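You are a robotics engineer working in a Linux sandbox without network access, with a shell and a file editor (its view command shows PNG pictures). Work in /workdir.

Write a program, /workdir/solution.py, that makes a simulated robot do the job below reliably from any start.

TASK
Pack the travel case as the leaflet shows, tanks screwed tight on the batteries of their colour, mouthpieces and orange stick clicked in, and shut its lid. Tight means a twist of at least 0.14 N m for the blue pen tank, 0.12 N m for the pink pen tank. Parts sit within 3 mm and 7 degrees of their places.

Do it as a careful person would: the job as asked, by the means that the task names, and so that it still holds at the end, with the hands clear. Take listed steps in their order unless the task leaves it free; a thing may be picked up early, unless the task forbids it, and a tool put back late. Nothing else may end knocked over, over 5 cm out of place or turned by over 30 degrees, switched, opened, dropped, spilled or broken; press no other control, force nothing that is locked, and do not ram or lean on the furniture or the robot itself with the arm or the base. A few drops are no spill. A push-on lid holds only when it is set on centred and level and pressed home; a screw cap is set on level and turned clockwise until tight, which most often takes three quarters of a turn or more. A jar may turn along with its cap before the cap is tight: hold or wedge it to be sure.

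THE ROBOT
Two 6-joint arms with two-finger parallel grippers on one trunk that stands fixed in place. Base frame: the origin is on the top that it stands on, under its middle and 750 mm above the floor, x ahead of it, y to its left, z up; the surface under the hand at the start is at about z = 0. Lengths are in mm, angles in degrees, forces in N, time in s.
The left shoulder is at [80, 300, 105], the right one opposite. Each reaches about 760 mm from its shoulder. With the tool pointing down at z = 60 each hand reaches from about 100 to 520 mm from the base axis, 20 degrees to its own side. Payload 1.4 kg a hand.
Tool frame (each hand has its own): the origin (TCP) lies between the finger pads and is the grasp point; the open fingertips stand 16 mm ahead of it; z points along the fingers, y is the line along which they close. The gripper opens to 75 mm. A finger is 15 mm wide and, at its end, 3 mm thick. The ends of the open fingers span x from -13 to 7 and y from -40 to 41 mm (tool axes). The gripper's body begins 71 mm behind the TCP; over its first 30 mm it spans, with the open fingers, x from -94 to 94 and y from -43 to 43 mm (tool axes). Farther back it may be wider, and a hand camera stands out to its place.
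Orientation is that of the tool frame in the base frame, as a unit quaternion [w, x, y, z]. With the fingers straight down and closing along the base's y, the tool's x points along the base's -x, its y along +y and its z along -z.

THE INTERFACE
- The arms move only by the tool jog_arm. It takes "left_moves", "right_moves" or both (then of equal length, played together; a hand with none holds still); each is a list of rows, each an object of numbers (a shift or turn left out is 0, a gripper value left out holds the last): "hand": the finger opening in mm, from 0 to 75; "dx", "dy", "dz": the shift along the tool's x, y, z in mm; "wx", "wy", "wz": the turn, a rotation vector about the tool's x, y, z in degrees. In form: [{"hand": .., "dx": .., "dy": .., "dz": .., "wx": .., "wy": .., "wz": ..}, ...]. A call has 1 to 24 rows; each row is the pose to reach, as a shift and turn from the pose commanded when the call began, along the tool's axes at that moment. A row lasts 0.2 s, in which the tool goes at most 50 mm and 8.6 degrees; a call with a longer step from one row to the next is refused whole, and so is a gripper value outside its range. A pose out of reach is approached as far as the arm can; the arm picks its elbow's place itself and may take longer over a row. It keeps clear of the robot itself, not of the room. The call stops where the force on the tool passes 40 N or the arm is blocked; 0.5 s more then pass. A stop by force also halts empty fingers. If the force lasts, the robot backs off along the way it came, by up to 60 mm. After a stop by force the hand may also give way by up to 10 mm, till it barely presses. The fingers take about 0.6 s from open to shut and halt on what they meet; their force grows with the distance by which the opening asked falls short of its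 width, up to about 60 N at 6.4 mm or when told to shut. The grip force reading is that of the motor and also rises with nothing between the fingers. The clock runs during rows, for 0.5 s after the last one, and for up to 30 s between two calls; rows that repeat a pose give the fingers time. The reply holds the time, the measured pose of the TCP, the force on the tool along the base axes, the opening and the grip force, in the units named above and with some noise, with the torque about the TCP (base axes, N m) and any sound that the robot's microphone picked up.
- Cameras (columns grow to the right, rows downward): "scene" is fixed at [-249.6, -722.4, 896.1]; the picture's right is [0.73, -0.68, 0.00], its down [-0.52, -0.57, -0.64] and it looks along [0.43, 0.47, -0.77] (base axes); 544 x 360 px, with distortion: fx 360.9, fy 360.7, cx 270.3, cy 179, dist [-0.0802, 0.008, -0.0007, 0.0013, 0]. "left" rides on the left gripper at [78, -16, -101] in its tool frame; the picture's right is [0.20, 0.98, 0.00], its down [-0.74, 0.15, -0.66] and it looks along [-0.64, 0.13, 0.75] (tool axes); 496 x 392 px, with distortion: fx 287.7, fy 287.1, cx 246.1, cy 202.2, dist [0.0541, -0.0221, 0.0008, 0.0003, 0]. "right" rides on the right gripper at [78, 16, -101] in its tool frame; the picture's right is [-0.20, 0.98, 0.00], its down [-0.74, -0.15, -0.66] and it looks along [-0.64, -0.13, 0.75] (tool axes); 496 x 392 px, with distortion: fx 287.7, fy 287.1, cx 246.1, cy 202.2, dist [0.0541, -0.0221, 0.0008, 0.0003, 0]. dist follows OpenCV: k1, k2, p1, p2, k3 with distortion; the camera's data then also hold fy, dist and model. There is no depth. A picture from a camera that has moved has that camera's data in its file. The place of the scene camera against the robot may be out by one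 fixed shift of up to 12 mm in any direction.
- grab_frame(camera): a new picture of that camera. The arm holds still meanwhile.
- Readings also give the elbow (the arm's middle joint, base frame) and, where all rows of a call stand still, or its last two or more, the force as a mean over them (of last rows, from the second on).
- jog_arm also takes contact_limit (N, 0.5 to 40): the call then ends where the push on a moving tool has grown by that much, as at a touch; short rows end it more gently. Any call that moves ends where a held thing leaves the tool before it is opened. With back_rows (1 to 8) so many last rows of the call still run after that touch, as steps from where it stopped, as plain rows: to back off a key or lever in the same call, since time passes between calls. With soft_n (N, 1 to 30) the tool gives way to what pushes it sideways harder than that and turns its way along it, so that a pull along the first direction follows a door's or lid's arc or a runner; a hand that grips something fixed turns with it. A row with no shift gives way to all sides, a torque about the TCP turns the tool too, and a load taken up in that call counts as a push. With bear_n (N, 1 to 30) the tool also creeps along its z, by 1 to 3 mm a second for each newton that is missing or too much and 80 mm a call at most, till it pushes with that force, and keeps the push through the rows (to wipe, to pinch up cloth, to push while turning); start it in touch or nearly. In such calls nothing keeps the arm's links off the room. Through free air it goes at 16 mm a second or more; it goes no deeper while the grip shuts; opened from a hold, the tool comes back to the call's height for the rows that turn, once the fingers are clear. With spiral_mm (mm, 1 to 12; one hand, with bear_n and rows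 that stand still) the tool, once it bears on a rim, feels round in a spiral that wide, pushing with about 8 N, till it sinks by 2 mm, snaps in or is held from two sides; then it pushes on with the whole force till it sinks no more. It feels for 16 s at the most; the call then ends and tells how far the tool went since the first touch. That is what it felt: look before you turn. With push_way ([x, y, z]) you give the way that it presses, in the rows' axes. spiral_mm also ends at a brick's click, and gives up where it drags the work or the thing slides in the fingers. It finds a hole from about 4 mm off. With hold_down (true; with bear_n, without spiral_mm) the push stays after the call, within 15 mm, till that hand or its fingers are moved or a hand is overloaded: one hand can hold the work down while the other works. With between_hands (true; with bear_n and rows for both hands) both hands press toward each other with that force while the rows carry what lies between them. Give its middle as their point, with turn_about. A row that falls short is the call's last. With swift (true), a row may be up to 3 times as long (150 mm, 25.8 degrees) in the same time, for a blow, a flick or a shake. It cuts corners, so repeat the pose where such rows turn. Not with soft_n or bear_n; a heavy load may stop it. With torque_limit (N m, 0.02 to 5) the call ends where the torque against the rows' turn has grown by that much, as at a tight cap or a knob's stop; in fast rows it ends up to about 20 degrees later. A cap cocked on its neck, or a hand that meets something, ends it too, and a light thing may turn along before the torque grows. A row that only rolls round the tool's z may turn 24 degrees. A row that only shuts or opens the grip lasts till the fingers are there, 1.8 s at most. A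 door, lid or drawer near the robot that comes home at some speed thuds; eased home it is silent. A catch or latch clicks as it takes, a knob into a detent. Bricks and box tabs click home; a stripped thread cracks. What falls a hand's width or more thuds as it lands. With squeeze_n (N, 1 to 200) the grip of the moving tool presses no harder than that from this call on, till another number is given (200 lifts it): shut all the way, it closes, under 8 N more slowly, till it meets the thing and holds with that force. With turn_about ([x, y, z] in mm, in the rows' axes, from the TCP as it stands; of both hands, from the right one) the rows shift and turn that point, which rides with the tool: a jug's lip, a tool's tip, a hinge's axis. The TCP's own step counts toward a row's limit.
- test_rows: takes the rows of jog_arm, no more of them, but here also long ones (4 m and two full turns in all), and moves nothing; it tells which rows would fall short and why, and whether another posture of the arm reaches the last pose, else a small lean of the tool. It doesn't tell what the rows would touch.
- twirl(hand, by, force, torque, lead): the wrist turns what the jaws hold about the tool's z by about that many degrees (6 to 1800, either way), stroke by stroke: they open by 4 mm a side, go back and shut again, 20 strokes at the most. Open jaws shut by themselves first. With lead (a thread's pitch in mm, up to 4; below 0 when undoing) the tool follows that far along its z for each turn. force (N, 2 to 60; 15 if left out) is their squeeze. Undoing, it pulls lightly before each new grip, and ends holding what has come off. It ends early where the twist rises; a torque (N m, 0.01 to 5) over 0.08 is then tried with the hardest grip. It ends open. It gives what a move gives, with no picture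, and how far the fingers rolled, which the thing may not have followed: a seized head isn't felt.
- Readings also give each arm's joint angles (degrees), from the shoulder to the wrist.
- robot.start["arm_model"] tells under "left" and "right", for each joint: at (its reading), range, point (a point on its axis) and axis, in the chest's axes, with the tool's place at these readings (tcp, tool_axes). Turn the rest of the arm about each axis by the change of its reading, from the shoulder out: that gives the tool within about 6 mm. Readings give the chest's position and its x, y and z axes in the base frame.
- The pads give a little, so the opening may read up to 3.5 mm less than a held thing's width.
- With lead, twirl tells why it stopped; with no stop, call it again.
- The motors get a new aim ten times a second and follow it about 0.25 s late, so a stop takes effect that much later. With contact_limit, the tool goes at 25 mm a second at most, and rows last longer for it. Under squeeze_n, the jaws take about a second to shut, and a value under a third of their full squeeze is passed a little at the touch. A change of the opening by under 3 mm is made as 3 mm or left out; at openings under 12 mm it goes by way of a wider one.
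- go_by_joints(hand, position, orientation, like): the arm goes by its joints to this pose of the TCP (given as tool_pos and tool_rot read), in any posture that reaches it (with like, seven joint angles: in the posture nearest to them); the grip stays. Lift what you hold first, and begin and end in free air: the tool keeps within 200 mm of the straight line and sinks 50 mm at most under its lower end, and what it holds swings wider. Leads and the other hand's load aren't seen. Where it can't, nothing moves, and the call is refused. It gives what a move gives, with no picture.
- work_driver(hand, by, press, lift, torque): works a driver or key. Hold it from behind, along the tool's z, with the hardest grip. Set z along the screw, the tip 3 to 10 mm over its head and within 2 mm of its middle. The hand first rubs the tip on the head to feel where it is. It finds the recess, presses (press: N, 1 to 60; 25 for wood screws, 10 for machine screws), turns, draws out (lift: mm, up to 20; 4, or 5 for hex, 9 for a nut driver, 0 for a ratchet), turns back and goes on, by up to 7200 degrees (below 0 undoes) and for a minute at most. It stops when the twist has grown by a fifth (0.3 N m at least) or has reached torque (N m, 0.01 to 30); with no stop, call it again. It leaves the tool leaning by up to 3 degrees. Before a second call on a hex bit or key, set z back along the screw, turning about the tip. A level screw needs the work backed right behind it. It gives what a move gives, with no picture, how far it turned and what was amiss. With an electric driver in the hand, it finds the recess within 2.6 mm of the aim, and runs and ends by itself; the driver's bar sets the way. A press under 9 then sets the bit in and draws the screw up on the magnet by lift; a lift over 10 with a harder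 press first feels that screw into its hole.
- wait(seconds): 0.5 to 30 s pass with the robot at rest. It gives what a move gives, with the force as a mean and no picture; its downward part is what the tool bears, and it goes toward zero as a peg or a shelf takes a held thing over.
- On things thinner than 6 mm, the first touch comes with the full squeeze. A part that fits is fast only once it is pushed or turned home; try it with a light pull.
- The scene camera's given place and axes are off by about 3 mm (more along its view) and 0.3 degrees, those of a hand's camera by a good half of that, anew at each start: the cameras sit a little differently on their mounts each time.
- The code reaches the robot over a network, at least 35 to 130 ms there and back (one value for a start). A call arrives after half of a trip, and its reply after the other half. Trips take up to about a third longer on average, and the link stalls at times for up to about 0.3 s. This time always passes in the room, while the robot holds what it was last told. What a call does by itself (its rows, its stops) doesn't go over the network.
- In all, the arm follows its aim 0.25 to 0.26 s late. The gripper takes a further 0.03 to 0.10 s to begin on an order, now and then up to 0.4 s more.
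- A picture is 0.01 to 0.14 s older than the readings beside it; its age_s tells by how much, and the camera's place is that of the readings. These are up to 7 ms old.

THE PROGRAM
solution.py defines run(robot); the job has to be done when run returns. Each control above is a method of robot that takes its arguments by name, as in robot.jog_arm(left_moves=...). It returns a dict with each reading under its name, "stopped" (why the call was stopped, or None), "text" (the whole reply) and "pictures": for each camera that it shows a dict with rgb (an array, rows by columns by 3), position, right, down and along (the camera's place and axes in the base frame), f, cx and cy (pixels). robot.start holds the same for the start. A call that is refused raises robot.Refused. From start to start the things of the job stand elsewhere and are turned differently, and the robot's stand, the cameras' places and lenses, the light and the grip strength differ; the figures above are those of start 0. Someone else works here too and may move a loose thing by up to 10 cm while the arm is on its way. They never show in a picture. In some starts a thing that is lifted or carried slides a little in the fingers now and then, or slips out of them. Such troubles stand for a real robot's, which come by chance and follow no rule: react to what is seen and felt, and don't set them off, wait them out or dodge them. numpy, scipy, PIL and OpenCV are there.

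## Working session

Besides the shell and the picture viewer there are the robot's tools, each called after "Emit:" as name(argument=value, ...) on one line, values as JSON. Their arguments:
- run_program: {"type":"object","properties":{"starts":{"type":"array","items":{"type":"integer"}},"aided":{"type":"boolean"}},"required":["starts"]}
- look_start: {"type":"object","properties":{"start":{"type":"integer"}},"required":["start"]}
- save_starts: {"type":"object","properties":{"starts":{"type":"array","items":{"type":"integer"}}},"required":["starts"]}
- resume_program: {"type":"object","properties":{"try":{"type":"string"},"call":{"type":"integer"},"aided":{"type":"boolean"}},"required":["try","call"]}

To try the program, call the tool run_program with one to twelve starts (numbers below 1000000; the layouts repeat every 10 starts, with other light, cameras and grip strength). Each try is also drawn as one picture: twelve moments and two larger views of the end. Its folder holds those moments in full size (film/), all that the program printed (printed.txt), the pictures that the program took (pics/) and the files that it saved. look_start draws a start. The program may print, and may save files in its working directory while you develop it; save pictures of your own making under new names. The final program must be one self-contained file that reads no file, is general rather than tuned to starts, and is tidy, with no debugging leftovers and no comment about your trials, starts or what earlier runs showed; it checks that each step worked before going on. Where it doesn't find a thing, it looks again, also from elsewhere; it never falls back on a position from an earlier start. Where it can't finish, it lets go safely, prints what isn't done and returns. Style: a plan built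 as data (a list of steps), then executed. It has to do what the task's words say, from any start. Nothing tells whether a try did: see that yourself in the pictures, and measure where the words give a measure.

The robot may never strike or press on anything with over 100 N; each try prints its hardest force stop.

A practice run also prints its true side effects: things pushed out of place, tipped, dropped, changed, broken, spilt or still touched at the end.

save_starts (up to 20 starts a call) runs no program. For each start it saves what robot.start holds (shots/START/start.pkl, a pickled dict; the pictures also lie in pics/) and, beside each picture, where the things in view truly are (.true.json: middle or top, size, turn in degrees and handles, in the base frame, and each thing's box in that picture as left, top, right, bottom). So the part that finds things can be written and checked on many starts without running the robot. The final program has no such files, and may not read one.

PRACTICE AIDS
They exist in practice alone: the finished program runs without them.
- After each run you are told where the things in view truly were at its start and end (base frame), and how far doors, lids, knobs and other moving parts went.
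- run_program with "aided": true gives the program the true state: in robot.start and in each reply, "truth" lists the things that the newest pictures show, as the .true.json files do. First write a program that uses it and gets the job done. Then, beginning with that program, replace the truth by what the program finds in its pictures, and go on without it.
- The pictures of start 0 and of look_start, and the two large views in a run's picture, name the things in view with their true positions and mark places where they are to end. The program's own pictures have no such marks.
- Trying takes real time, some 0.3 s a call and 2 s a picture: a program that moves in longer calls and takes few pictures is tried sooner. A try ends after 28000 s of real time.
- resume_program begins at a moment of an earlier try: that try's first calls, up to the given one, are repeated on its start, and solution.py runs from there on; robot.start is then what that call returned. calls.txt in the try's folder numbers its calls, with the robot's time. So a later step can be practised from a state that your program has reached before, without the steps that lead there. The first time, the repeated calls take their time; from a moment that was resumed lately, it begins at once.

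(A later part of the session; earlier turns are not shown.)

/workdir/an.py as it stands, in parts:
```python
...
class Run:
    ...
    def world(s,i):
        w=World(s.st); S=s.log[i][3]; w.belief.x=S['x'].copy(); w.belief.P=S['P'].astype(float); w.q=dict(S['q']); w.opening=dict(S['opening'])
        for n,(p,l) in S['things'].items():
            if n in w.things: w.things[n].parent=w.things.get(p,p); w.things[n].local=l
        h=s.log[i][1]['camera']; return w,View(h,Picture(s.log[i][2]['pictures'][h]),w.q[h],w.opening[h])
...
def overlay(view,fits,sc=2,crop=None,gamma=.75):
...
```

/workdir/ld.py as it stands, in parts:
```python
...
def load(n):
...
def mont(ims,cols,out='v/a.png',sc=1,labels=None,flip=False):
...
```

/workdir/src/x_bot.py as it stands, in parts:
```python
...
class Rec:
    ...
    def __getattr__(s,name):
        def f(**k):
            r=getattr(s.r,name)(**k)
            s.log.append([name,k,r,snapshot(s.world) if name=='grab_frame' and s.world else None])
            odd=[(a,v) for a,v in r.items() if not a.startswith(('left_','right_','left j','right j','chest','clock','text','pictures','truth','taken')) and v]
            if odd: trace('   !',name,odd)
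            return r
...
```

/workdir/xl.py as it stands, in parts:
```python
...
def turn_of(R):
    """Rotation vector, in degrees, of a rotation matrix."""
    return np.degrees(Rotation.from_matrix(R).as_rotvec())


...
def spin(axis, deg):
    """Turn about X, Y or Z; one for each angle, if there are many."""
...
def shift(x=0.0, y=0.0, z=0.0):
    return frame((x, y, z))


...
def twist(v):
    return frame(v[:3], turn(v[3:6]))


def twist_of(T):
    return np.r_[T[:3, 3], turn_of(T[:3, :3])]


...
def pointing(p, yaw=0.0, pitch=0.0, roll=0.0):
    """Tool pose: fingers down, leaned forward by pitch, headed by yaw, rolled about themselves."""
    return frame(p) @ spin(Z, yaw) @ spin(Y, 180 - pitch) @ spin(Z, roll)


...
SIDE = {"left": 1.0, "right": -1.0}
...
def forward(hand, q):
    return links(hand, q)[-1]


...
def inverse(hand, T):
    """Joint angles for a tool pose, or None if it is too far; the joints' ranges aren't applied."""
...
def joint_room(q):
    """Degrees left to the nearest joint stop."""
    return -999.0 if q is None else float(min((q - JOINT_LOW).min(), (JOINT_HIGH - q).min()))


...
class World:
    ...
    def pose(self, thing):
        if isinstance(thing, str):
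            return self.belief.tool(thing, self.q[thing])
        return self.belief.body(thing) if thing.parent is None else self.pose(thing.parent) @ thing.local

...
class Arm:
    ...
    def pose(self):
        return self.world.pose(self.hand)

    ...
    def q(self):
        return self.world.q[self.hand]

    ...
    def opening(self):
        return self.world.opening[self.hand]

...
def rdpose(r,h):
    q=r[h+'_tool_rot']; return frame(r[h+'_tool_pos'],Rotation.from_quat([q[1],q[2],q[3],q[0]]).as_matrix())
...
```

```bash
cd /workdir && grep -v "sight\|guess\|fingers\|wide" runs/016*/trace.txt | cut -c1-330; grep sight runs/016*/trace.txt | awk '{printf "%s:%s/%s/%s ",$1,$(NF-5),$(NF-4),$(NF-3)}'
```

```text
50 part stick 0.73 37 [-0.00 -0.11 -0.00 0.21 0.04 0.05] tool miss [-0.12 0.08 -0.65 -0.50 0.02 0.15]
54 part stick 0.88 45 [-0.13 -0.15 -0.00 0.09 -0.03 -0.10] tool miss [0.35 -0.51 -1.34 0.01 0.08 0.09]
55 settled [0.08 -0.72]
58 grip 9.30 [-0.33 -0.11 -0.54 0.04 -0.07 -0.15] [0.19 -0.08 38.12] [-0.07 0.06 -57.30]
60 load stick 0.81 17 [0.91 0.49 0.28 -0.21 1.05 -0.16] [-0.72 0.49 37.84] [-1.12 0.26 -57.29]
62 load stick 0.81 17 [0.94 0.38 0.29 -0.42 1.07 -0.11] [-0.75 0.38 37.83] [-1.14 0.47 -57.29]
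62 hover [0.75 -0.42 15.98] [-0.90 1.40 -1.30] 9.00
62 base 0.85 83 [0.04 -0.30 0.00 -0.31 -0.06 -0.10]
63 low [0.84 -0.62 2.40] [0.30 -0.10 0.40] 9.00
64 seen [-0.00 -0.06 2.35] [0.30 -0.10 0.40] 9.00
64 [0.06 0.35]
64 ready [-0.00 -0.06 2.35] [0.30 -0.10 0.40] 9.00
65 down [0.12 0.42 -5.47] [0.00 -1.30 4.90] 9.00
66 seen [-0.03 0.11 -5.19] [0.00 -1.30 4.90] 9.00
67 bear 5 [-0.28 -0.09 -5.79] [-2.10 4.50 2.50] 9.00
68 bear 10 [-0.02 -0.42 -6.46] [0.50 -1.40 10.40] 9.00
69 bear 15 [-0.13 -0.05 -8.37] [-1.30 3.10 11.10] 9.00
70    ! jog_arm [[heard snap]]
70 bear 20 [-0.16 0.50 -12.50] [-0.30 -1.50 20.00] 9.00
71 bear 25 [-0.11 0.19 -12.92] [-1.10 -1.70 23.00] 9.00
72 bear 30 [-1.69 0.08 -14.94] [-1.10 -0.20 26.20] 9.00
77    ! jog_arm [[stopped stopped in row 1 (left hand): the force on the tool passed its limit at 40 N (the readings are from after the stop); the commanded pose is now the measured one] [stops so far 1, the hardest at 40 N] [stopped in row 1 (left hand) the force on the tool passed its limit at 40 N (the readings are from after
78    ! jog_arm [[stops so far 1, the hardest at 40 N]]
79 set 0.41 [-1.64 -0.13 29.14]
80    ! jog_arm [[stops so far 1, the hardest at 40 N]]
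81    ! jog_arm [[stops so far 1, the hardest at 40 N]]
82 part blue tank 0.84 54 [-0.05 -0.09 -0.00 -0.07 -0.02 0.00] tool miss [-1.39 0.08 0.01 0.43 0.32 0.40]
83    ! jog_arm [[stops so far 1, the hardest at 40 N]]
84 part blue tank 0.81 57 [-0.10 -0.14 0.00 -0.09 0.02 -0.00] tool miss [0.16 -0.58 0.03 0.05 0.16 -0.01]
85    ! jog_arm [[stops so far 1, the hardest at 40 N]]
85 settled [0.09 0.26]
86    ! jog_arm [[stops so far 1, the hardest at 40 N]]
87    ! jog_arm [[stops so far 1, the hardest at 40 N]]
88 grip 13.00 [-0.11 -0.08 0.71 0.07 -0.24 -0.00] [0.71 -0.02 42.85] [-0.25 -0.09 -57.30]
89    ! jog_arm [[stops so far 1, the hardest at 40 N]]
90 load blue tank 0.87 39 [0.12 0.41 -0.02 0.85 -0.23 0.00] [0.94 0.36 42.86] [-0.75 -0.82 -57.29]
91    ! jog_arm [[stops so far 1, the hardest at 40 N]]
92    ! jog_arm [[stops so far 1, the hardest at 40 N]]
93 load blue tank 0.70 31 [-0.01 0.21 -0.02 0.55 0.04 0.00] [0.88 0.13 42.87] [-0.70 -0.41 -57.29]
93 hover [1.14 0.03 14.25] [-1.20 1.00 -1.00] 12.80
93 base 0.53 24 [-0.06 0.02 0.00 0.08 -0.07 -0.00]
94    ! jog_arm [[stops so far 1, the hardest at 40 N]]
94 low [1.97 -0.96 4.65] [2.90 -3.30 1.70] 12.80
95 seen [0.59 -0.14 4.72] [2.90 -3.30 1.70] 12.80
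96    ! jog_arm [[stops so far 1, the hardest at 40 N]]
97    ! jog_arm [[stops so far 1, the hardest at 40 N]]
98    ! jog_arm [[stops so far 1, the hardest at 40 N]]
98 [0.31 -0.27]
98 ready [0.08 -0.30 1.73] [0.20 1.40 -0.30] 12.80
99    ! jog_arm [[stops so far 1, the hardest at 40 N]]
99 down [0.34 0.85 -2.61] [1.30 -2.20 4.00] 12.80
100 seen [0.64 -0.06 -2.59] [1.30 -2.20 4.00] 12.80
101    ! jog_arm [[stops so far 1, the hardest at 40 N]]
101 bear 5 [0.38 -0.65 -3.07] [1.60 -1.70 6.10] 12.80
103 twirl 253.70  74.50 [64.70 -13.47 118.26 71.79 90.79 -115.56]
104 twirled [2.16 2.20 -4.37] [-2.40 0.30 -0.70] 74.50
105 twirl 320.90  75.10 [65.74 -13.66 119.04 71.28 91.48 -115.56]
106 twirled [2.37 0.61 -6.68] [0.70 -1.30 0.20] 75.10
107    ! jog_arm [[stops so far 1, the hardest at 40 N]]
108    ! jog_arm [[stops so far 1, the hardest at 40 N]]
109 stack 0.68 75 [0.16 0.04 0.02 0.67 0.23 0.00]
109 tank 0.81 62 [-0.01 0.01 70.13]
110    ! jog_arm [[stops so far 1, the hardest at 40 N]]
111    ! jog_arm [[stops so far 1, the hardest at 40 N]]
112    ! jog_arm [[stops so far 1, the hardest at 40 N]]
113    ! jog_arm [[stops so far 1, the hardest at 40 N]]
114    ! jog_arm [[stops so far 1, the hardest at 40 N]]
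115 part blue mouthpiece 1.00 24 [0.03 0.11 0.00 -0.05 0.00 -0.00] tool miss [0.29 -0.19 -0.69 -0.25 0.00 -0.86]
116    ! jog_arm [[stops so far 1, the hardest at 40 N]]
117 part blue mouthpiece 1.00 28 [0.06 -0.13 -0.00 0.01 0.02 0.00] tool miss [-0.12 -0.48 0.16 -0.06 -0.07 -0.47]
117 settled [0.50 0.16]
118    ! jog_arm [[stops so far 1, the hardest at 40 N]]
119    ! jog_arm [[stops so far 1, the hardest at 40 N]]
120 grip 8.10 [0.27 0.51 0.87 -0.04 0.15 -0.32] [1.51 -0.84 25.91] [-9.73 0.01 -56.47]
121    ! jog_arm [[stops so far 1, the hardest at 40 N]]
122 load blue mouthpiece 0.60 6 [0.54 -0.30 0.13 0.04 -0.12 0.00] [1.09 -0.46 25.85] [-9.60 0.01 -56.49]
123    ! jog_arm [[stops so far 1, the hardest at 40 N]]
124 load blue mouthpiece 0.67 6 [0.45 0.05 0.18 -0.02 -0.02 0.00] [1.05 -0.10 25.81] [-9.72 0.04 -56.47]
124 hover [1.27 0.22 15.68] [-1.00 0.60 -1.60] 8.10
124 base 0.97 83 [-0.06 0.42 0.04 -2.05 0.74 0.00]
125    ! jog_arm [[stops so far 1, the hardest at 40 N]]
125 low [0.42 0.30 3.21] [1.10 -1.70 0.30] 8.10
126 seen [0.25 0.59 3.23] [1.10 -1.70 0.30] 8.10
127    ! jog_arm [[stops so far 1, the hardest at 40 N]]
128    ! jog_arm [[stops so far 1, the hardest at 40 N]]
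128 [0.21 0.70]
128 ready [-0.13 0.13 2.71] [0.70 -0.90 2.10] 8.10
129    ! jog_arm [[stops so far 1, the hardest at 40 N]]
129 down [2.54 1.68 -0.30] [0.10 -1.00 5.50] 8.10
130 seen [2.58 2.44 0.40] [0.10 -1.00 5.50] 8.10
131    ! jog_arm [[stopped stopped in row 3 (left hand): it sank and bears again, or is held from two sides; the commanded pose is now the measured one] [the left tool went since the first touch [2.60 2.40 -4.20]] [heard snap] [stops so far 1, the hardest at 40 N] [stopped in row 3 (left hand) it sank and bears again, or is held
131 spiral [1.25 6.30 -3.79] [-0.30 -0.30 0.60] 8.10
131 12.80 
132    ! jog_arm [[stops so far 1, the hardest at 40 N]]
132 bear 5 [3.84 8.37 -4.74] [-1.00 -0.50 7.00] 8.10
133    ! jog_arm [[stops so far 1, the hardest at 40 N]]
133 bear 10 [9.55 12.82 -5.59] [-0.50 -1.40 13.60] 8.10
134    ! jog_arm [[stops so far 1, the hardest at 40 N]]
134 bear 15 [13.91 16.21 -6.78] [-1.50 0.30 15.90] 8.10
135    ! jog_arm [[stops so far 1, the hardest at 40 N]]
135 bear 20 [18.28 19.46 -8.63] [-2.10 2.30 19.40] 8.10
136    ! jog_arm [[stops so far 1, the hardest at 40 N]]
136 bear 25 [20.60 21.49 -11.85] [-2.90 3.30 24.00] 8.10
137    ! jog_arm [[stops so far 1, the hardest at 40 N]]
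137 bear 30 [21.44 22.10 -14.69] [-4.00 4.90 30.30] 8.10
139    ! jog_arm [[stops so far 1, the hardest at 40 N]]
140    ! jog_arm [[stops so far 1, the hardest at 40 N]]
141 set 0.25 [21.49 22.24 29.53]
142    ! jog_arm [[stops so far 1, the hardest at 40 N]]
143    ! jog_arm [[stops so far 1, the hardest at 40 N]]
144    ! jog_arm [[stops so far 1, the hardest at 40 N]]
145    ! jog_arm [[stops so far 1, the hardest at 40 N]]
146    ! jog_arm [[stops so far 1, the hardest at 40 N]]
147    ! jog_arm [[stops so far 1, the hardest at 40 N]]
148    ! jog_arm [[stops so far 1, the hardest at 40 N]]
149 part blue tank 0.20 24 [-0.18 -0.31 -0.01 0.20 -0.15 -0.02] tool miss [-0.11 -1.60 -1.13 0.27 -0.32 -0.01]
150    ! jog_arm [[stops so far 1, the hardest at 40 N]]
151    ! jog_arm [[stops so far 1, the hardest at 40 N]]
152    ! jog_arm [[stops so far 1, the hardest at 40 N]]
153    ! jog_arm [[stops so far 1, the hardest at 40 N]]
154 part blue tank 0.26 32 [0.39 -0.11 0.00 0.06 0.05 0.19] tool miss [-0.24 0.19 -0.88 0.02 -0.32 -0.13]
154 settled [0.30 -0.88]
155    ! jog_arm [[stops so far 1, the hardest at 40 N]]
156    ! jog_arm [[stops so far 1, the hardest at 40 N]]
157 grip 12.80 [0.49 0.01 -0.82 0.08 -0.43 -0.09] [-0.73 0.14 43.25] [-0.11 -0.06 -57.30]
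158    ! jog_arm [[stops so far 1, the hardest at 40 N]]
159 load blue tank 0.54 27 [0.99 0.30 0.12 0.79 -0.18 0.07] [-1.60 -0.56 43.13] [0.61 -0.43 -57.30]
160    ! jog_arm [[stops so far 1, the hardest at 40 N]]
161    ! jog_arm [[stops so far 1, the hardest at 40 N]]
162    ! jog_arm [[stops so far 1, the hardest at 40 N]]
163    ! jog_arm [[stops so far 1, the hardest at 40 N]]
14:1.00/437/1.13 17:1.00/450/1.53 19:1.00/403/1.97 23:0.87/526/1.19 26:0.86/467/2.00 28:0.88/450/3.60 32:0.94/509/1.59 34:0.91/562/1.27 37:0.85/482/1.12 41:0.92/516/1.87 43:0.77/388/1.04 45:0.88/470/0.89 50:0.91/274/0.77 54:0.89/238/2.15 58:0.94/223/1.64 62:0.88/163/2.18 64:0.85/146/2.60 66:0.84/140/1.56 79:0.78/142/1.15 82:0.86/437/1.30 84:0.81/406/1.33 88:0.82/389/2.13 93:0.84/394/1.66 95:0.86/402/4.58 100:0.88/400/2.45 104:0.79/421/1.06 106:0.80/419/1.15 109:0.75/389/0.73 115:0.93/333/2.91 117:0.91/223/2.70 120:0.90/243/0.93 124:0.82/406/1.59 126:0.87/425/1.49 130:0.85/402/3.17 141:0.70/331/1.67 149:0.67/355/2.06 154:0.71/378/0.96 157:0.77/355/1.16 
```

```bash
cd /workdir && sed -i "s/'truth','taken'))/'truth','taken','stop'+'s so','stopped in'))/" src/x_bot.py && cat > t.py <<'EOF'
from an import *
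R=Run(16); o=[]; print(R.pics)
for i in (65,72,74,78,99,103,108,123,129,137,140,158):
    w,v=R.world(i); o.append(overlay(v,[],2,(170,50,330,260),.85))
mont(o,6,'v/b.png')
for i in (69,73,75,76,77,102,104): e=R.log[i]; print(i,e[0],{k:v for k,v in e[1].items() if 'moves' not in k},len(e[1].get('left_moves',[])),[ (k,v) for k,v in e[2].items() if k not in('text','pictures','truth') and not k.startswith(('right','chest','left_el','left j','stop'))])
EOF
python3 t.py
```

```text
[13, 16, 18, 22, 25, 27, 31, 33, 36, 40, 42, 44, 49, 53, 57, 59, 61, 63, 65, 72, 74, 78, 81, 83, 87, 89, 92, 94, 99, 101, 103, 105, 108, 114, 116, 119, 121, 123, 125, 129, 137, 140, 148, 153, 156, 158, 163]
69 jog_arm {'bear_n': 20} 6 [('clock', 156.4), ('left_tool_pos', [184.0, -27.3, 76.7]), ('left_tool_rot', [0.033, 0.705, 0.709, -0.016]), ('left_force', [-0.3, -1.5, 20.0]), ('left_mean force', [0.11, -2.13, 18.2]), ('left_wrist_torque', [0.32, 0.18, 0.01]), ('left_gripper_width', 9.0), ('left_finger_force', 47.6), ('left_joint angles', [71.5, 23.0, 0.0, 87.2, 65.6, 90.0, -18.2]), ('heard', 'snap')]
73 jog_arm {} 3 [('clock', 161.4), ('left_tool_pos', [183.3, -27.2, 76.3]), ('left_tool_rot', [0.041, 0.705, 0.708, -0.017]), ('left_force', [-0.3, 0.5, 20.2]), ('left_wrist_torque', [0.34, 0.07, -0.01]), ('left_gripper_width', 9.0), ('left_finger_force', 47.3), ('left_joint angles', [71.8, 22.1, 0.0, 88.5, 64.3, 90.4, -18.0])]
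75 jog_arm {} 3 [('clock', 162.7), ('left_tool_pos', [182.6, -25.7, 74.0]), ('left_tool_rot', [0.041, 0.705, 0.708, -0.013]), ('left_force', [-1.1, -1.1, 28.7]), ('left_wrist_torque', [0.38, 0.18, 0.0]), ('left_gripper_width', 9.0), ('left_finger_force', 47.3), ('left_joint angles', [71.9, 22.0, 0.0, 89.2, 63.9, 90.7, -17.9])]
76 jog_arm {'squeeze_n': 200.0} 1 [('clock', 163.5), ('left_tool_pos', [183.5, -26.7, 69.9]), ('left_tool_rot', [0.043, 0.706, 0.707, -0.012]), ('left_force', [0.6, -3.0, 0.3]), ('left_mean force', [-1.21, -1.97, 28.78]), ('left_wrist_torque', [0.08, 0.07, -0.03]), ('left_gripper_width', 21.2), ('left_finger_force', 0.1), ('left_joint angles', [72.0, 22.2, 0.0, 90.0, 62.8, 91.0, -17.9])]
77 jog_arm {} 1 [('clock', 164.3), ('left_tool_pos', [183.6, -27.3, 69.8]), ('left_tool_rot', [0.045, 0.706, 0.707, -0.014]), ('left_force', [0.5, -2.9, 2.4]), ('left_mean force', [0.45, -2.38, 2.26]), ('left_wrist_torque', [0.09, 0.05, 0.0]), ('left_gripper_width', 21.2), ('left_finger_force', 0.1), ('left_joint angles', [72.0, 22.2, 0.0, 90.0, 62.5, 90.9, -17.9])]
102 twirl {'hand': 'left', 'by': 200, 'force': 20, 'lead': 1.0} 0 [('clock', 253.7), ('left_tool_pos', [202.2, 97.4, 119.3]), ('left_tool_rot', [0.024, 1.0, -0.002, 0.019]), ('left_force', [-2.4, 0.3, -0.7]), ('left_mean force', [-0.46, -0.12, -0.2]), ('left_wrist_torque', [0.01, 0.0, 0.21]), ('left_gripper_width', 74.5), ('left_finger_force', 0.2), ('left_joint angles', [64.7, -13.5, 0.0, 118.3, 71.8, 90.8, -115.6]), ('fingers rolled', 112.0), ('strokes', 4)]
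104 twirl {'hand': 'left', 'by': 200, 'force': 20, 'lead': 1.0} 0 [('clock', 320.9), ('left_tool_pos', [199.8, 96.8, 117.0]), ('left_tool_rot', [0.021, 0.999, -0.011, 0.024]), ('left_force', [0.7, -1.3, 0.2]), ('left_mean force', [-0.18, -0.54, 0.31]), ('left_wrist_torque', [0.0, 0.0, 0.19]), ('left_gripper_width', 75.1), ('left_finger_force', 0.1), ('left_joint angles', [65.7, -13.7, 0.0, 119.0, 71.3, 91.5, -115.6]), ('fingers rolled', 2.0), ('strokes', 2)]
```

View /workdir/v/b.png

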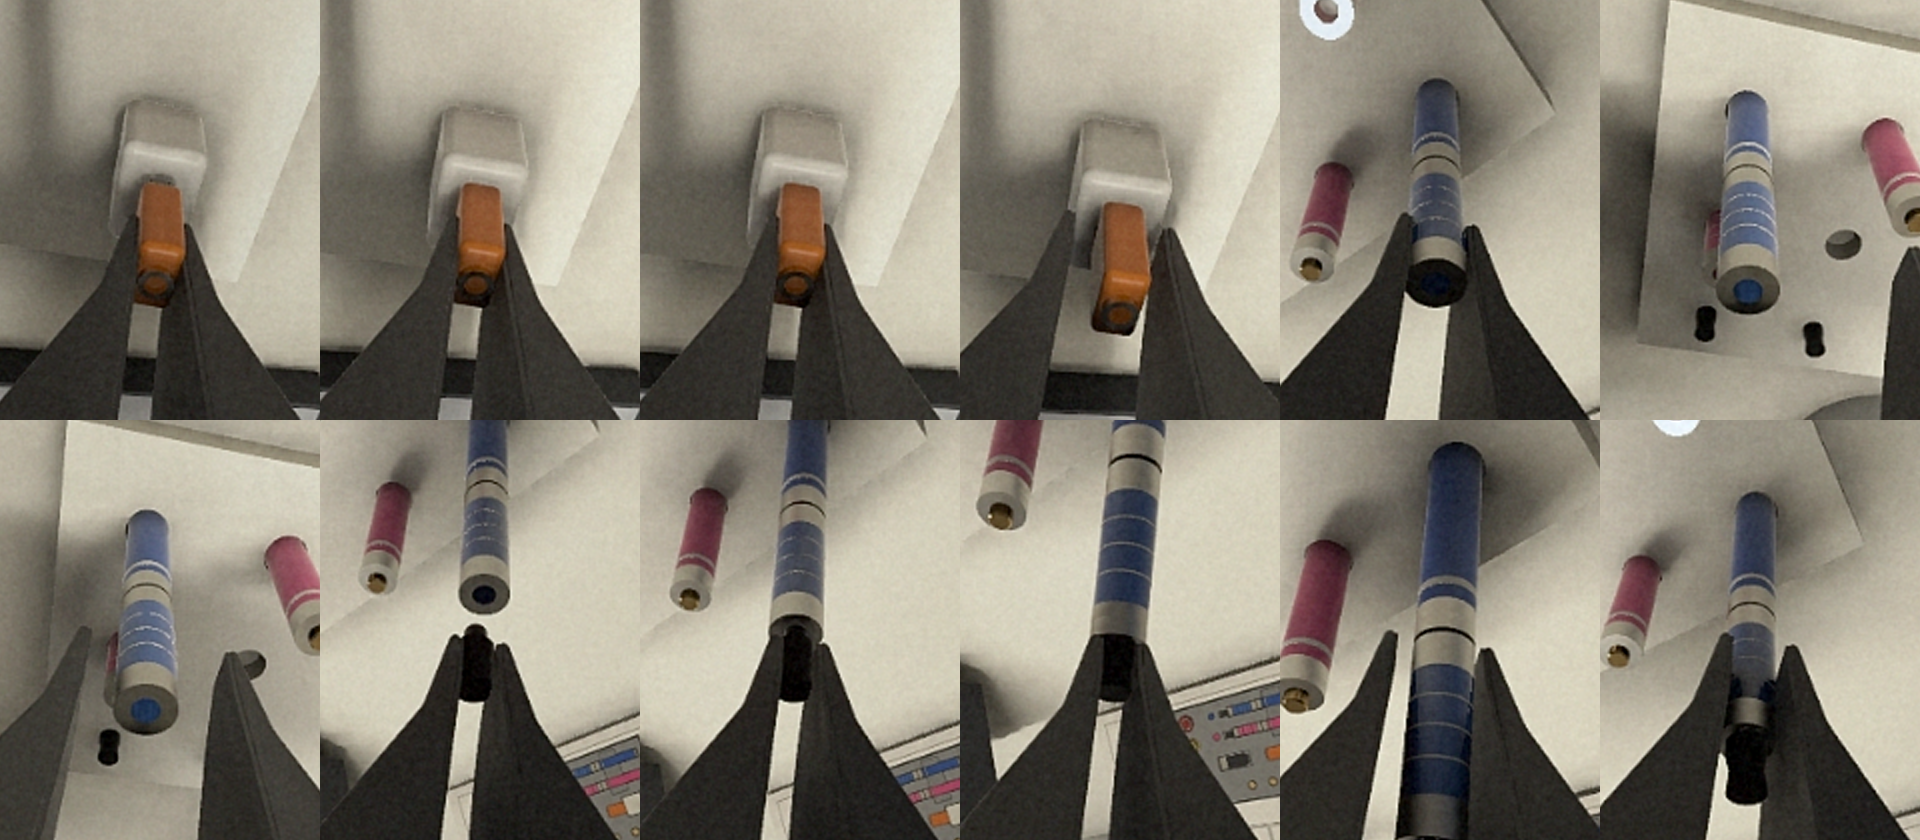

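```bash
cd /workdir
cat > t.py <<'EOF'
from an import *
R=Run(16); o=[]
for i in (148,153,156,158,163):
    w,v=R.world(i); o.append(overlay(v,[],2,(170,50,330,260),.85)); print(i,w.pose('left')[:3,3],w.read['left'][:3,3] if 0 else forward('left',w.q['left'])[:3,3])
mont(o,6,'v/b.png')
def jac(h,q):
    T=forward(h,q); J=np.zeros((6,6))
    for j in range(6):
        U=forward(h,q+.01*np.eye(6)[j]); J[:3,j]=(U[:3,3]-T[:3,3])/1000; J[3:,j]=np.radians(turn_of(U[:3,:3]@T[:3,:3].T))
    return J/np.radians(.01)
O=pickle.load(open('runs/014_start0/out.pkl','rb'))
for h in SIDE:
    o=[e for e in O if e[0]==h]; lag=np.array([e[2]-(e[4]+e[6])/2 for e in o]); tau=np.array([jac(h,e[6]).T@np.r_[e[7],e[8]] for e in o])
    print(h,'k Nm/deg',np.array([np.polyfit(lag[:,j],tau[:,j],1)[0] for j in range(6)]),'corr',np.array([np.corrcoef(lag[:,j],tau[:,j])[0,1] for j in range(6)]),'tau sd',tau.std(0))
from fr1 import series
for i in range(64,77):
    e=R.log[i]
    if e[0]=='jog_arm': q=inverse('left',rdpose(e[2],'left')); print(i,q,jac('left',q).T@np.r_[e[2]['left_force'],e[2]['left_wrist_torque']],twist_of(twist([e[1]['left_moves'][-1][k] for k in('dx','dy','dz','wx','wy','wz')]))[:3])
EOF
python3 t.py
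```

```text
148 [200.14 113.49 144.13] [202.1  98.7 143.7]
153 [200.02 112.59 116.61] [201.   97.1 116.1]
156 [199.5  113.04 117.16] [200.7  97.4 116.8]
158 [199.68 112.54 127.85] [200.9  97.  127.3]
163 [199.71 113.01 142.26] [201.1  97.7 141.7]
left k Nm/deg [-0.41 -0.04 -0.57 -0.17 -0.09 -0.06] corr [-0.42 -0.06 -0.39 -0.19 -0.26 -0.34] tau sd [0.15 0.17 0.34 0.23 0.09 0.03]
right k Nm/deg [-0.33 -0.06 -0.51 -0.2  -0.03 -0.04] corr [-0.33 -0.1  -0.27 -0.18 -0.09 -0.18] tau sd [0.16 0.18 0.39 0.27 0.1  0.04]
64 [ 71.43  24.    84.42  68.4   89.8  -18.24] [ 0.16 -1.53 -1.3  -0.04 -0.04 -0.  ] [-0.31 -0.98 12.84]
66 [ 71.53  23.59  85.09  67.84  89.96 -18.14] [ 0.16 -0.8   0.66  1.18 -0.13  0.06] [0. 0. 0.]
67 [ 71.52  23.4   85.47  67.44  89.8  -18.23] [ 0.02 -3.33 -2.6   0.05  0.11 -0.04] [0. 0. 0.]
68 [ 71.51  22.95  86.48  66.43  89.91 -18.16] [ 0.06 -3.56 -1.6   1.1   0.03  0.03] [0. 0. 0.]
69 [ 71.52  23.03  87.31  65.47  90.06 -18.15] [ 0.27 -6.27 -4.53  0.52  0.08  0.01] [0. 0. 0.]
70 [ 71.7   22.31  88.34  64.49  90.28 -18.07] [ 0.6  -7.22 -5.23  0.57  0.04 -0.01] [0. 0. 0.]
71 [ 71.66  21.92  89.33  63.78  90.33 -18.11] [ 0.39 -8.14 -5.52  1.02  0.17  0.  ] [0. 0. 0.]
73 [ 71.77  22.13  88.6   64.2   90.39 -18.01] [ 0.05 -6.29 -4.14  0.9   0.31 -0.03] [ -0.76   0.45 -14.26]
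75 [ 71.98  22.03  89.3   63.8   90.81 -17.81] [ 0.49 -9.01 -6.34  0.86  0.17 -0.  ] [ 0.9  -0.66 18.09]
76 [ 72.    22.28  89.9   62.81  91.01 -17.96] [ 0.2  -0.11 -0.82 -0.63 -0.1  -0.05] [0. 0. 0.]
```

View /workdir/v/b.png

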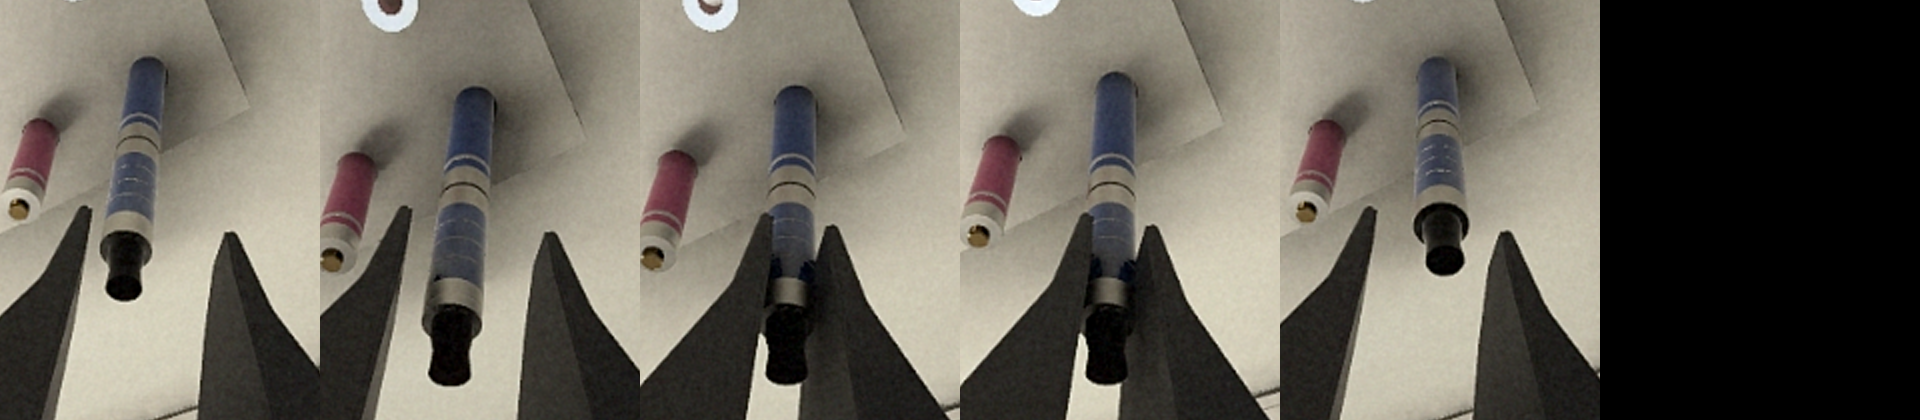

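```bash
cd /workdir && ls runs v; cat > t.py <<'EOF'
from an import *
for n in (5,7,8,10):
    for d in glob.glob(f'runs/{n:03d}_*'): print(d,len(glob.glob(d+'/pics/*.png')))
EOF
python3 t.py
```

```text
runs:
002_start1
003_start1
004_start1
005_start1
006_start1
007_start1
008_start1
009_start1
011_start0
011_start2
011_start7
012_start0
013_start0
014_start0
015_start0
016_start0

v:
a.png
b.png
runs/005_start1 29
runs/007_start1 24
runs/008_start1 3
```

```bash
cd /workdir && cat > t.py <<'EOF'
from an import *
fs=sorted(glob.glob('runs/005_start1/pics/*.png')+glob.glob('runs/007_start1/pics/*.png')+glob.glob('runs/004_start1/pics/*.png')+glob.glob('runs/003_start1/pics/*.png'))
o=[]
for f in fs:
    im=cv2.resize(cv2.imread(f)[:,:,::-1],(124,98)).copy(); cv2.putText(im,f[6:8]+'/'+f.split('/')[-1][:3],(2,10),0,.35,(255,0,0)); o.append(im)
mont(o,12,'v/b.png'); print(len(o))
EOF
python3 t.py
```

```text
67
```

View /workdir/v/b.png

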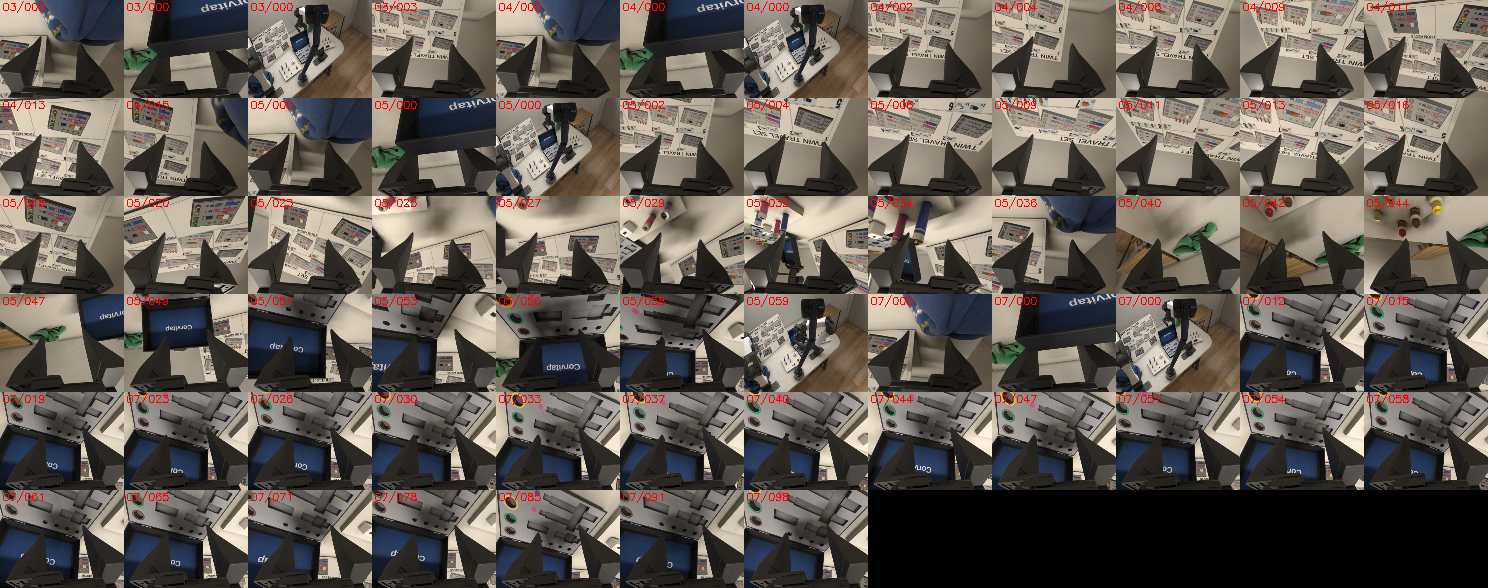

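```bash
cd /workdir && cat > t.py <<'EOF'
from an import *
o=[cv2.resize(cv2.imread(glob.glob(f)[0])[::-1,::-1,::-1][70:],None,fx=2,fy=2,interpolation=cv2.INTER_CUBIC) for f in ('runs/005_start1/pics/023*.png','runs/004_start1/pics/011*.png')]
mont(o,2,'v/b.png')
EOF
python3 t.py
```

```text
(no output)
```

View /workdir/v/b.png

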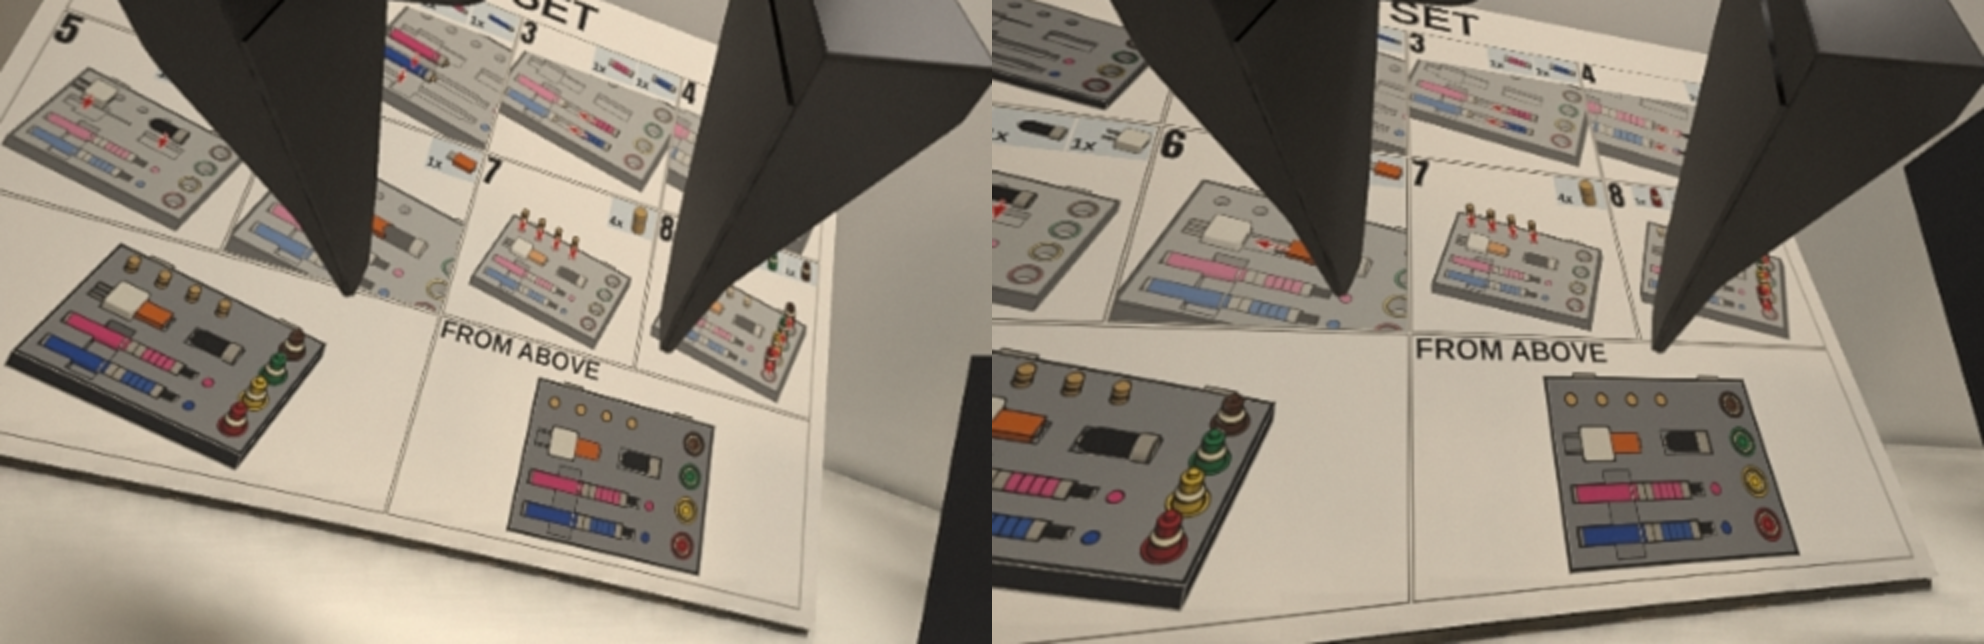

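```bash
cd /workdir
cat > t.py <<'EOF'
from xl import *
import itertools
res=[]
# B=left gives, A=right takes. pen frame: z from battery bottom to mouthpiece; B tool z = -pen z at s=114; A at s=45, x=+pen z
for x,y,z,yaw,pitch in itertools.product((220,260,300,340),(-40,0,40),(240,280,320,360),range(-80,-20,10),(45,60,75,90,105)):
    TB=pointing((x,y,z),yaw,pitch)@shift(z=-69)
    rb=min(joint_room(inverse('left',TB@spin(Z,r))) for r in (-100,-50,0,50,100))
    if rb<3: continue
    best=(-99,0)
    for a in range(0,360,10):
        TA=TB@shift(z=69)@spin(Z,a)@spin(Y,90)
        q=inverse('right',TA); best=max(best,(joint_room(q),a))
    qa=inverse('right',TB@shift(z=69)@spin(Z,best[1])@spin(Y,90))
    if best[0]>3: res.append((min(rb,best[0]),rb,x,y,z,yaw,pitch,*best,inverse('left',TB),qa))
print(len(res)); res.sort(key=lambda r:-r[0])
for r in res[:8]: print(np.array(r[:9]),r[9].round(),r[10].round())
for z in (240,280,320,360):
  for x in (220,260,300,340):
    rr=[r for r in res if r[4]==z and r[2]==x]
    if rr: r=rr[0]; print(len(rr),np.array(r[:9]),r[9].round(),r[10].round())
EOF
python3 t.py
```

```text
886
[ 24.74  24.74 220.    40.   320.   -60.    75.    25.62 100.  ] [ 55. -48. 112.  41.  85.  -1.] [ 81. -21. 146. -51. 143.  92.]
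[ 24.74  24.74 220.    40.   360.   -60.    75.    25.62 100.  ] [ 55. -42. 100.  47.  85.  -1.] [ 81. -24. 138. -40. 143.  92.]
[ 23.9   23.9  340.   -40.   240.   -50.    45.    26.04  30.  ] [51.  3. 73. 60. 91.  1.] [19.  4. 97. 57. 41. 92.]
[ 23.31  24.52 300.     0.   240.   -50.    45.    23.31  20.  ] [52. -9. 84. 61. 91.  1.] [28.  7. 91. 65. 44. 94.]
[ 22.82  22.82 340.   -40.   240.   -50.    60.    27.64  30.  ] [ 51. -15. 102.  33.  91.   0.] [23.  3. 92. 60. 56. 89.]
[ 22.65  22.65 340.    40.   240.   -40.    45.    24.62  30.  ] [ 44. -10.  84.  61.  93.   3.] [30. 18. 81. 58. 42. 93.]
[ 22.41  22.41 260.    40.   360.   -50.    75.    23.37 110.  ] [ 57. -38. 100.  44.  97.   2.] [ 66. -19. 143. -57. 119.  95.]
[ 22.26  22.26 220.     0.   320.   -60.    75.    23.26 100.  ] [ 65. -42. 112.  35.  95.   1.] [ 79. -33. 152. -44. 141.  93.]
49 [ 18.18  20.37 220.   -40.   240.   -60.    45.    18.18  10.  ] [ 67. -11.  85.  61.  95.   5.] [ 30. -10. 107.  70.  46.  99.]
53 [ 18.8   18.8  260.     0.   240.   -50.    45.    19.05  20.  ] [ 60. -14.  87.  62.  97.   7.] [ 32.  -1. 100.  60.  45.  99.]
57 [ 23.31  24.52 300.     0.   240.   -50.    45.    23.31  20.  ] [52. -9. 84. 61. 91.  1.] [28.  7. 91. 65. 44. 94.]
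55 [ 23.9   23.9  340.   -40.   240.   -50.    45.    26.04  30.  ] [51.  3. 73. 60. 91.  1.] [19.  4. 97. 57. 41. 92.]
54 [ 22.23  24.74 220.    40.   280.   -60.    75.    22.23 100.  ] [ 55. -53. 123.  35.  85.  -1.] [ 81. -16. 153. -63. 143.  92.]
57 [ 18.02  18.02 260.    40.   280.   -60.    75.    22.04 100.  ] [ 38. -48. 123.  31.  69.  -6.] [ 72. -14. 151. -60. 133.  96.]
64 [ 19.19  19.19 300.   -40.   280.   -50.    60.    20.38  30.  ] [ 58. -16.  93.  43.  97.   4.] [26. -4. 89. 68. 57. 93.]
66 [ 21.97  22.82 340.   -40.   280.   -50.    60.    21.97  40.  ] [ 51. -12.  90.  42.  91.   0.] [23. -5. 95. 52. 57. 96.]
51 [ 24.74  24.74 220.    40.   320.   -60.    75.    25.62 100.  ] [ 55. -48. 112.  41.  85.  -1.] [ 81. -21. 146. -51. 143.  92.]
55 [ 20.28  20.28 260.     0.   320.   -60.    75.    20.96 100.  ] [ 51. -38. 111.  32.  81.  -2.] [ 68. -30. 150. -42. 130.  97.]
59 [ 20.08  21.17 300.    40.   320.   -50.    75.    20.08 110.  ] [ 43. -39. 111.  33.  83.  -2.] [ 58.  -9. 146. -68. 112.  98.]
56 [ 21.97  22.82 340.   -40.   320.   -50.    60.    21.97  40.  ] [51. -7. 75. 51. 91.  0.] [23. -2. 83. 62. 57. 96.]
48 [ 24.74  24.74 220.    40.   360.   -60.    75.    25.62 100.  ] [ 55. -42. 100.  47.  85.  -1.] [ 81. -24. 138. -40. 143.  92.]
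51 [ 22.41  22.41 260.    40.   360.   -50.    75.    23.37 110.  ] [ 57. -38. 100.  44.  97.   2.] [ 66. -19. 143. -57. 119.  95.]
56 [ 20.08  21.17 300.    40.   360.   -50.    75.    20.08 110.  ] [ 43. -34.  99.  40.  83.  -2.] [ 58. -14. 140. -56. 112.  98.]
55 [ 20.75  20.75 340.   -40.   360.   -50.    75.    23.88  50.  ] [ 51. -19.  92.  32.  91.   0.] [29. -7. 79. 59. 72. 94.]
```

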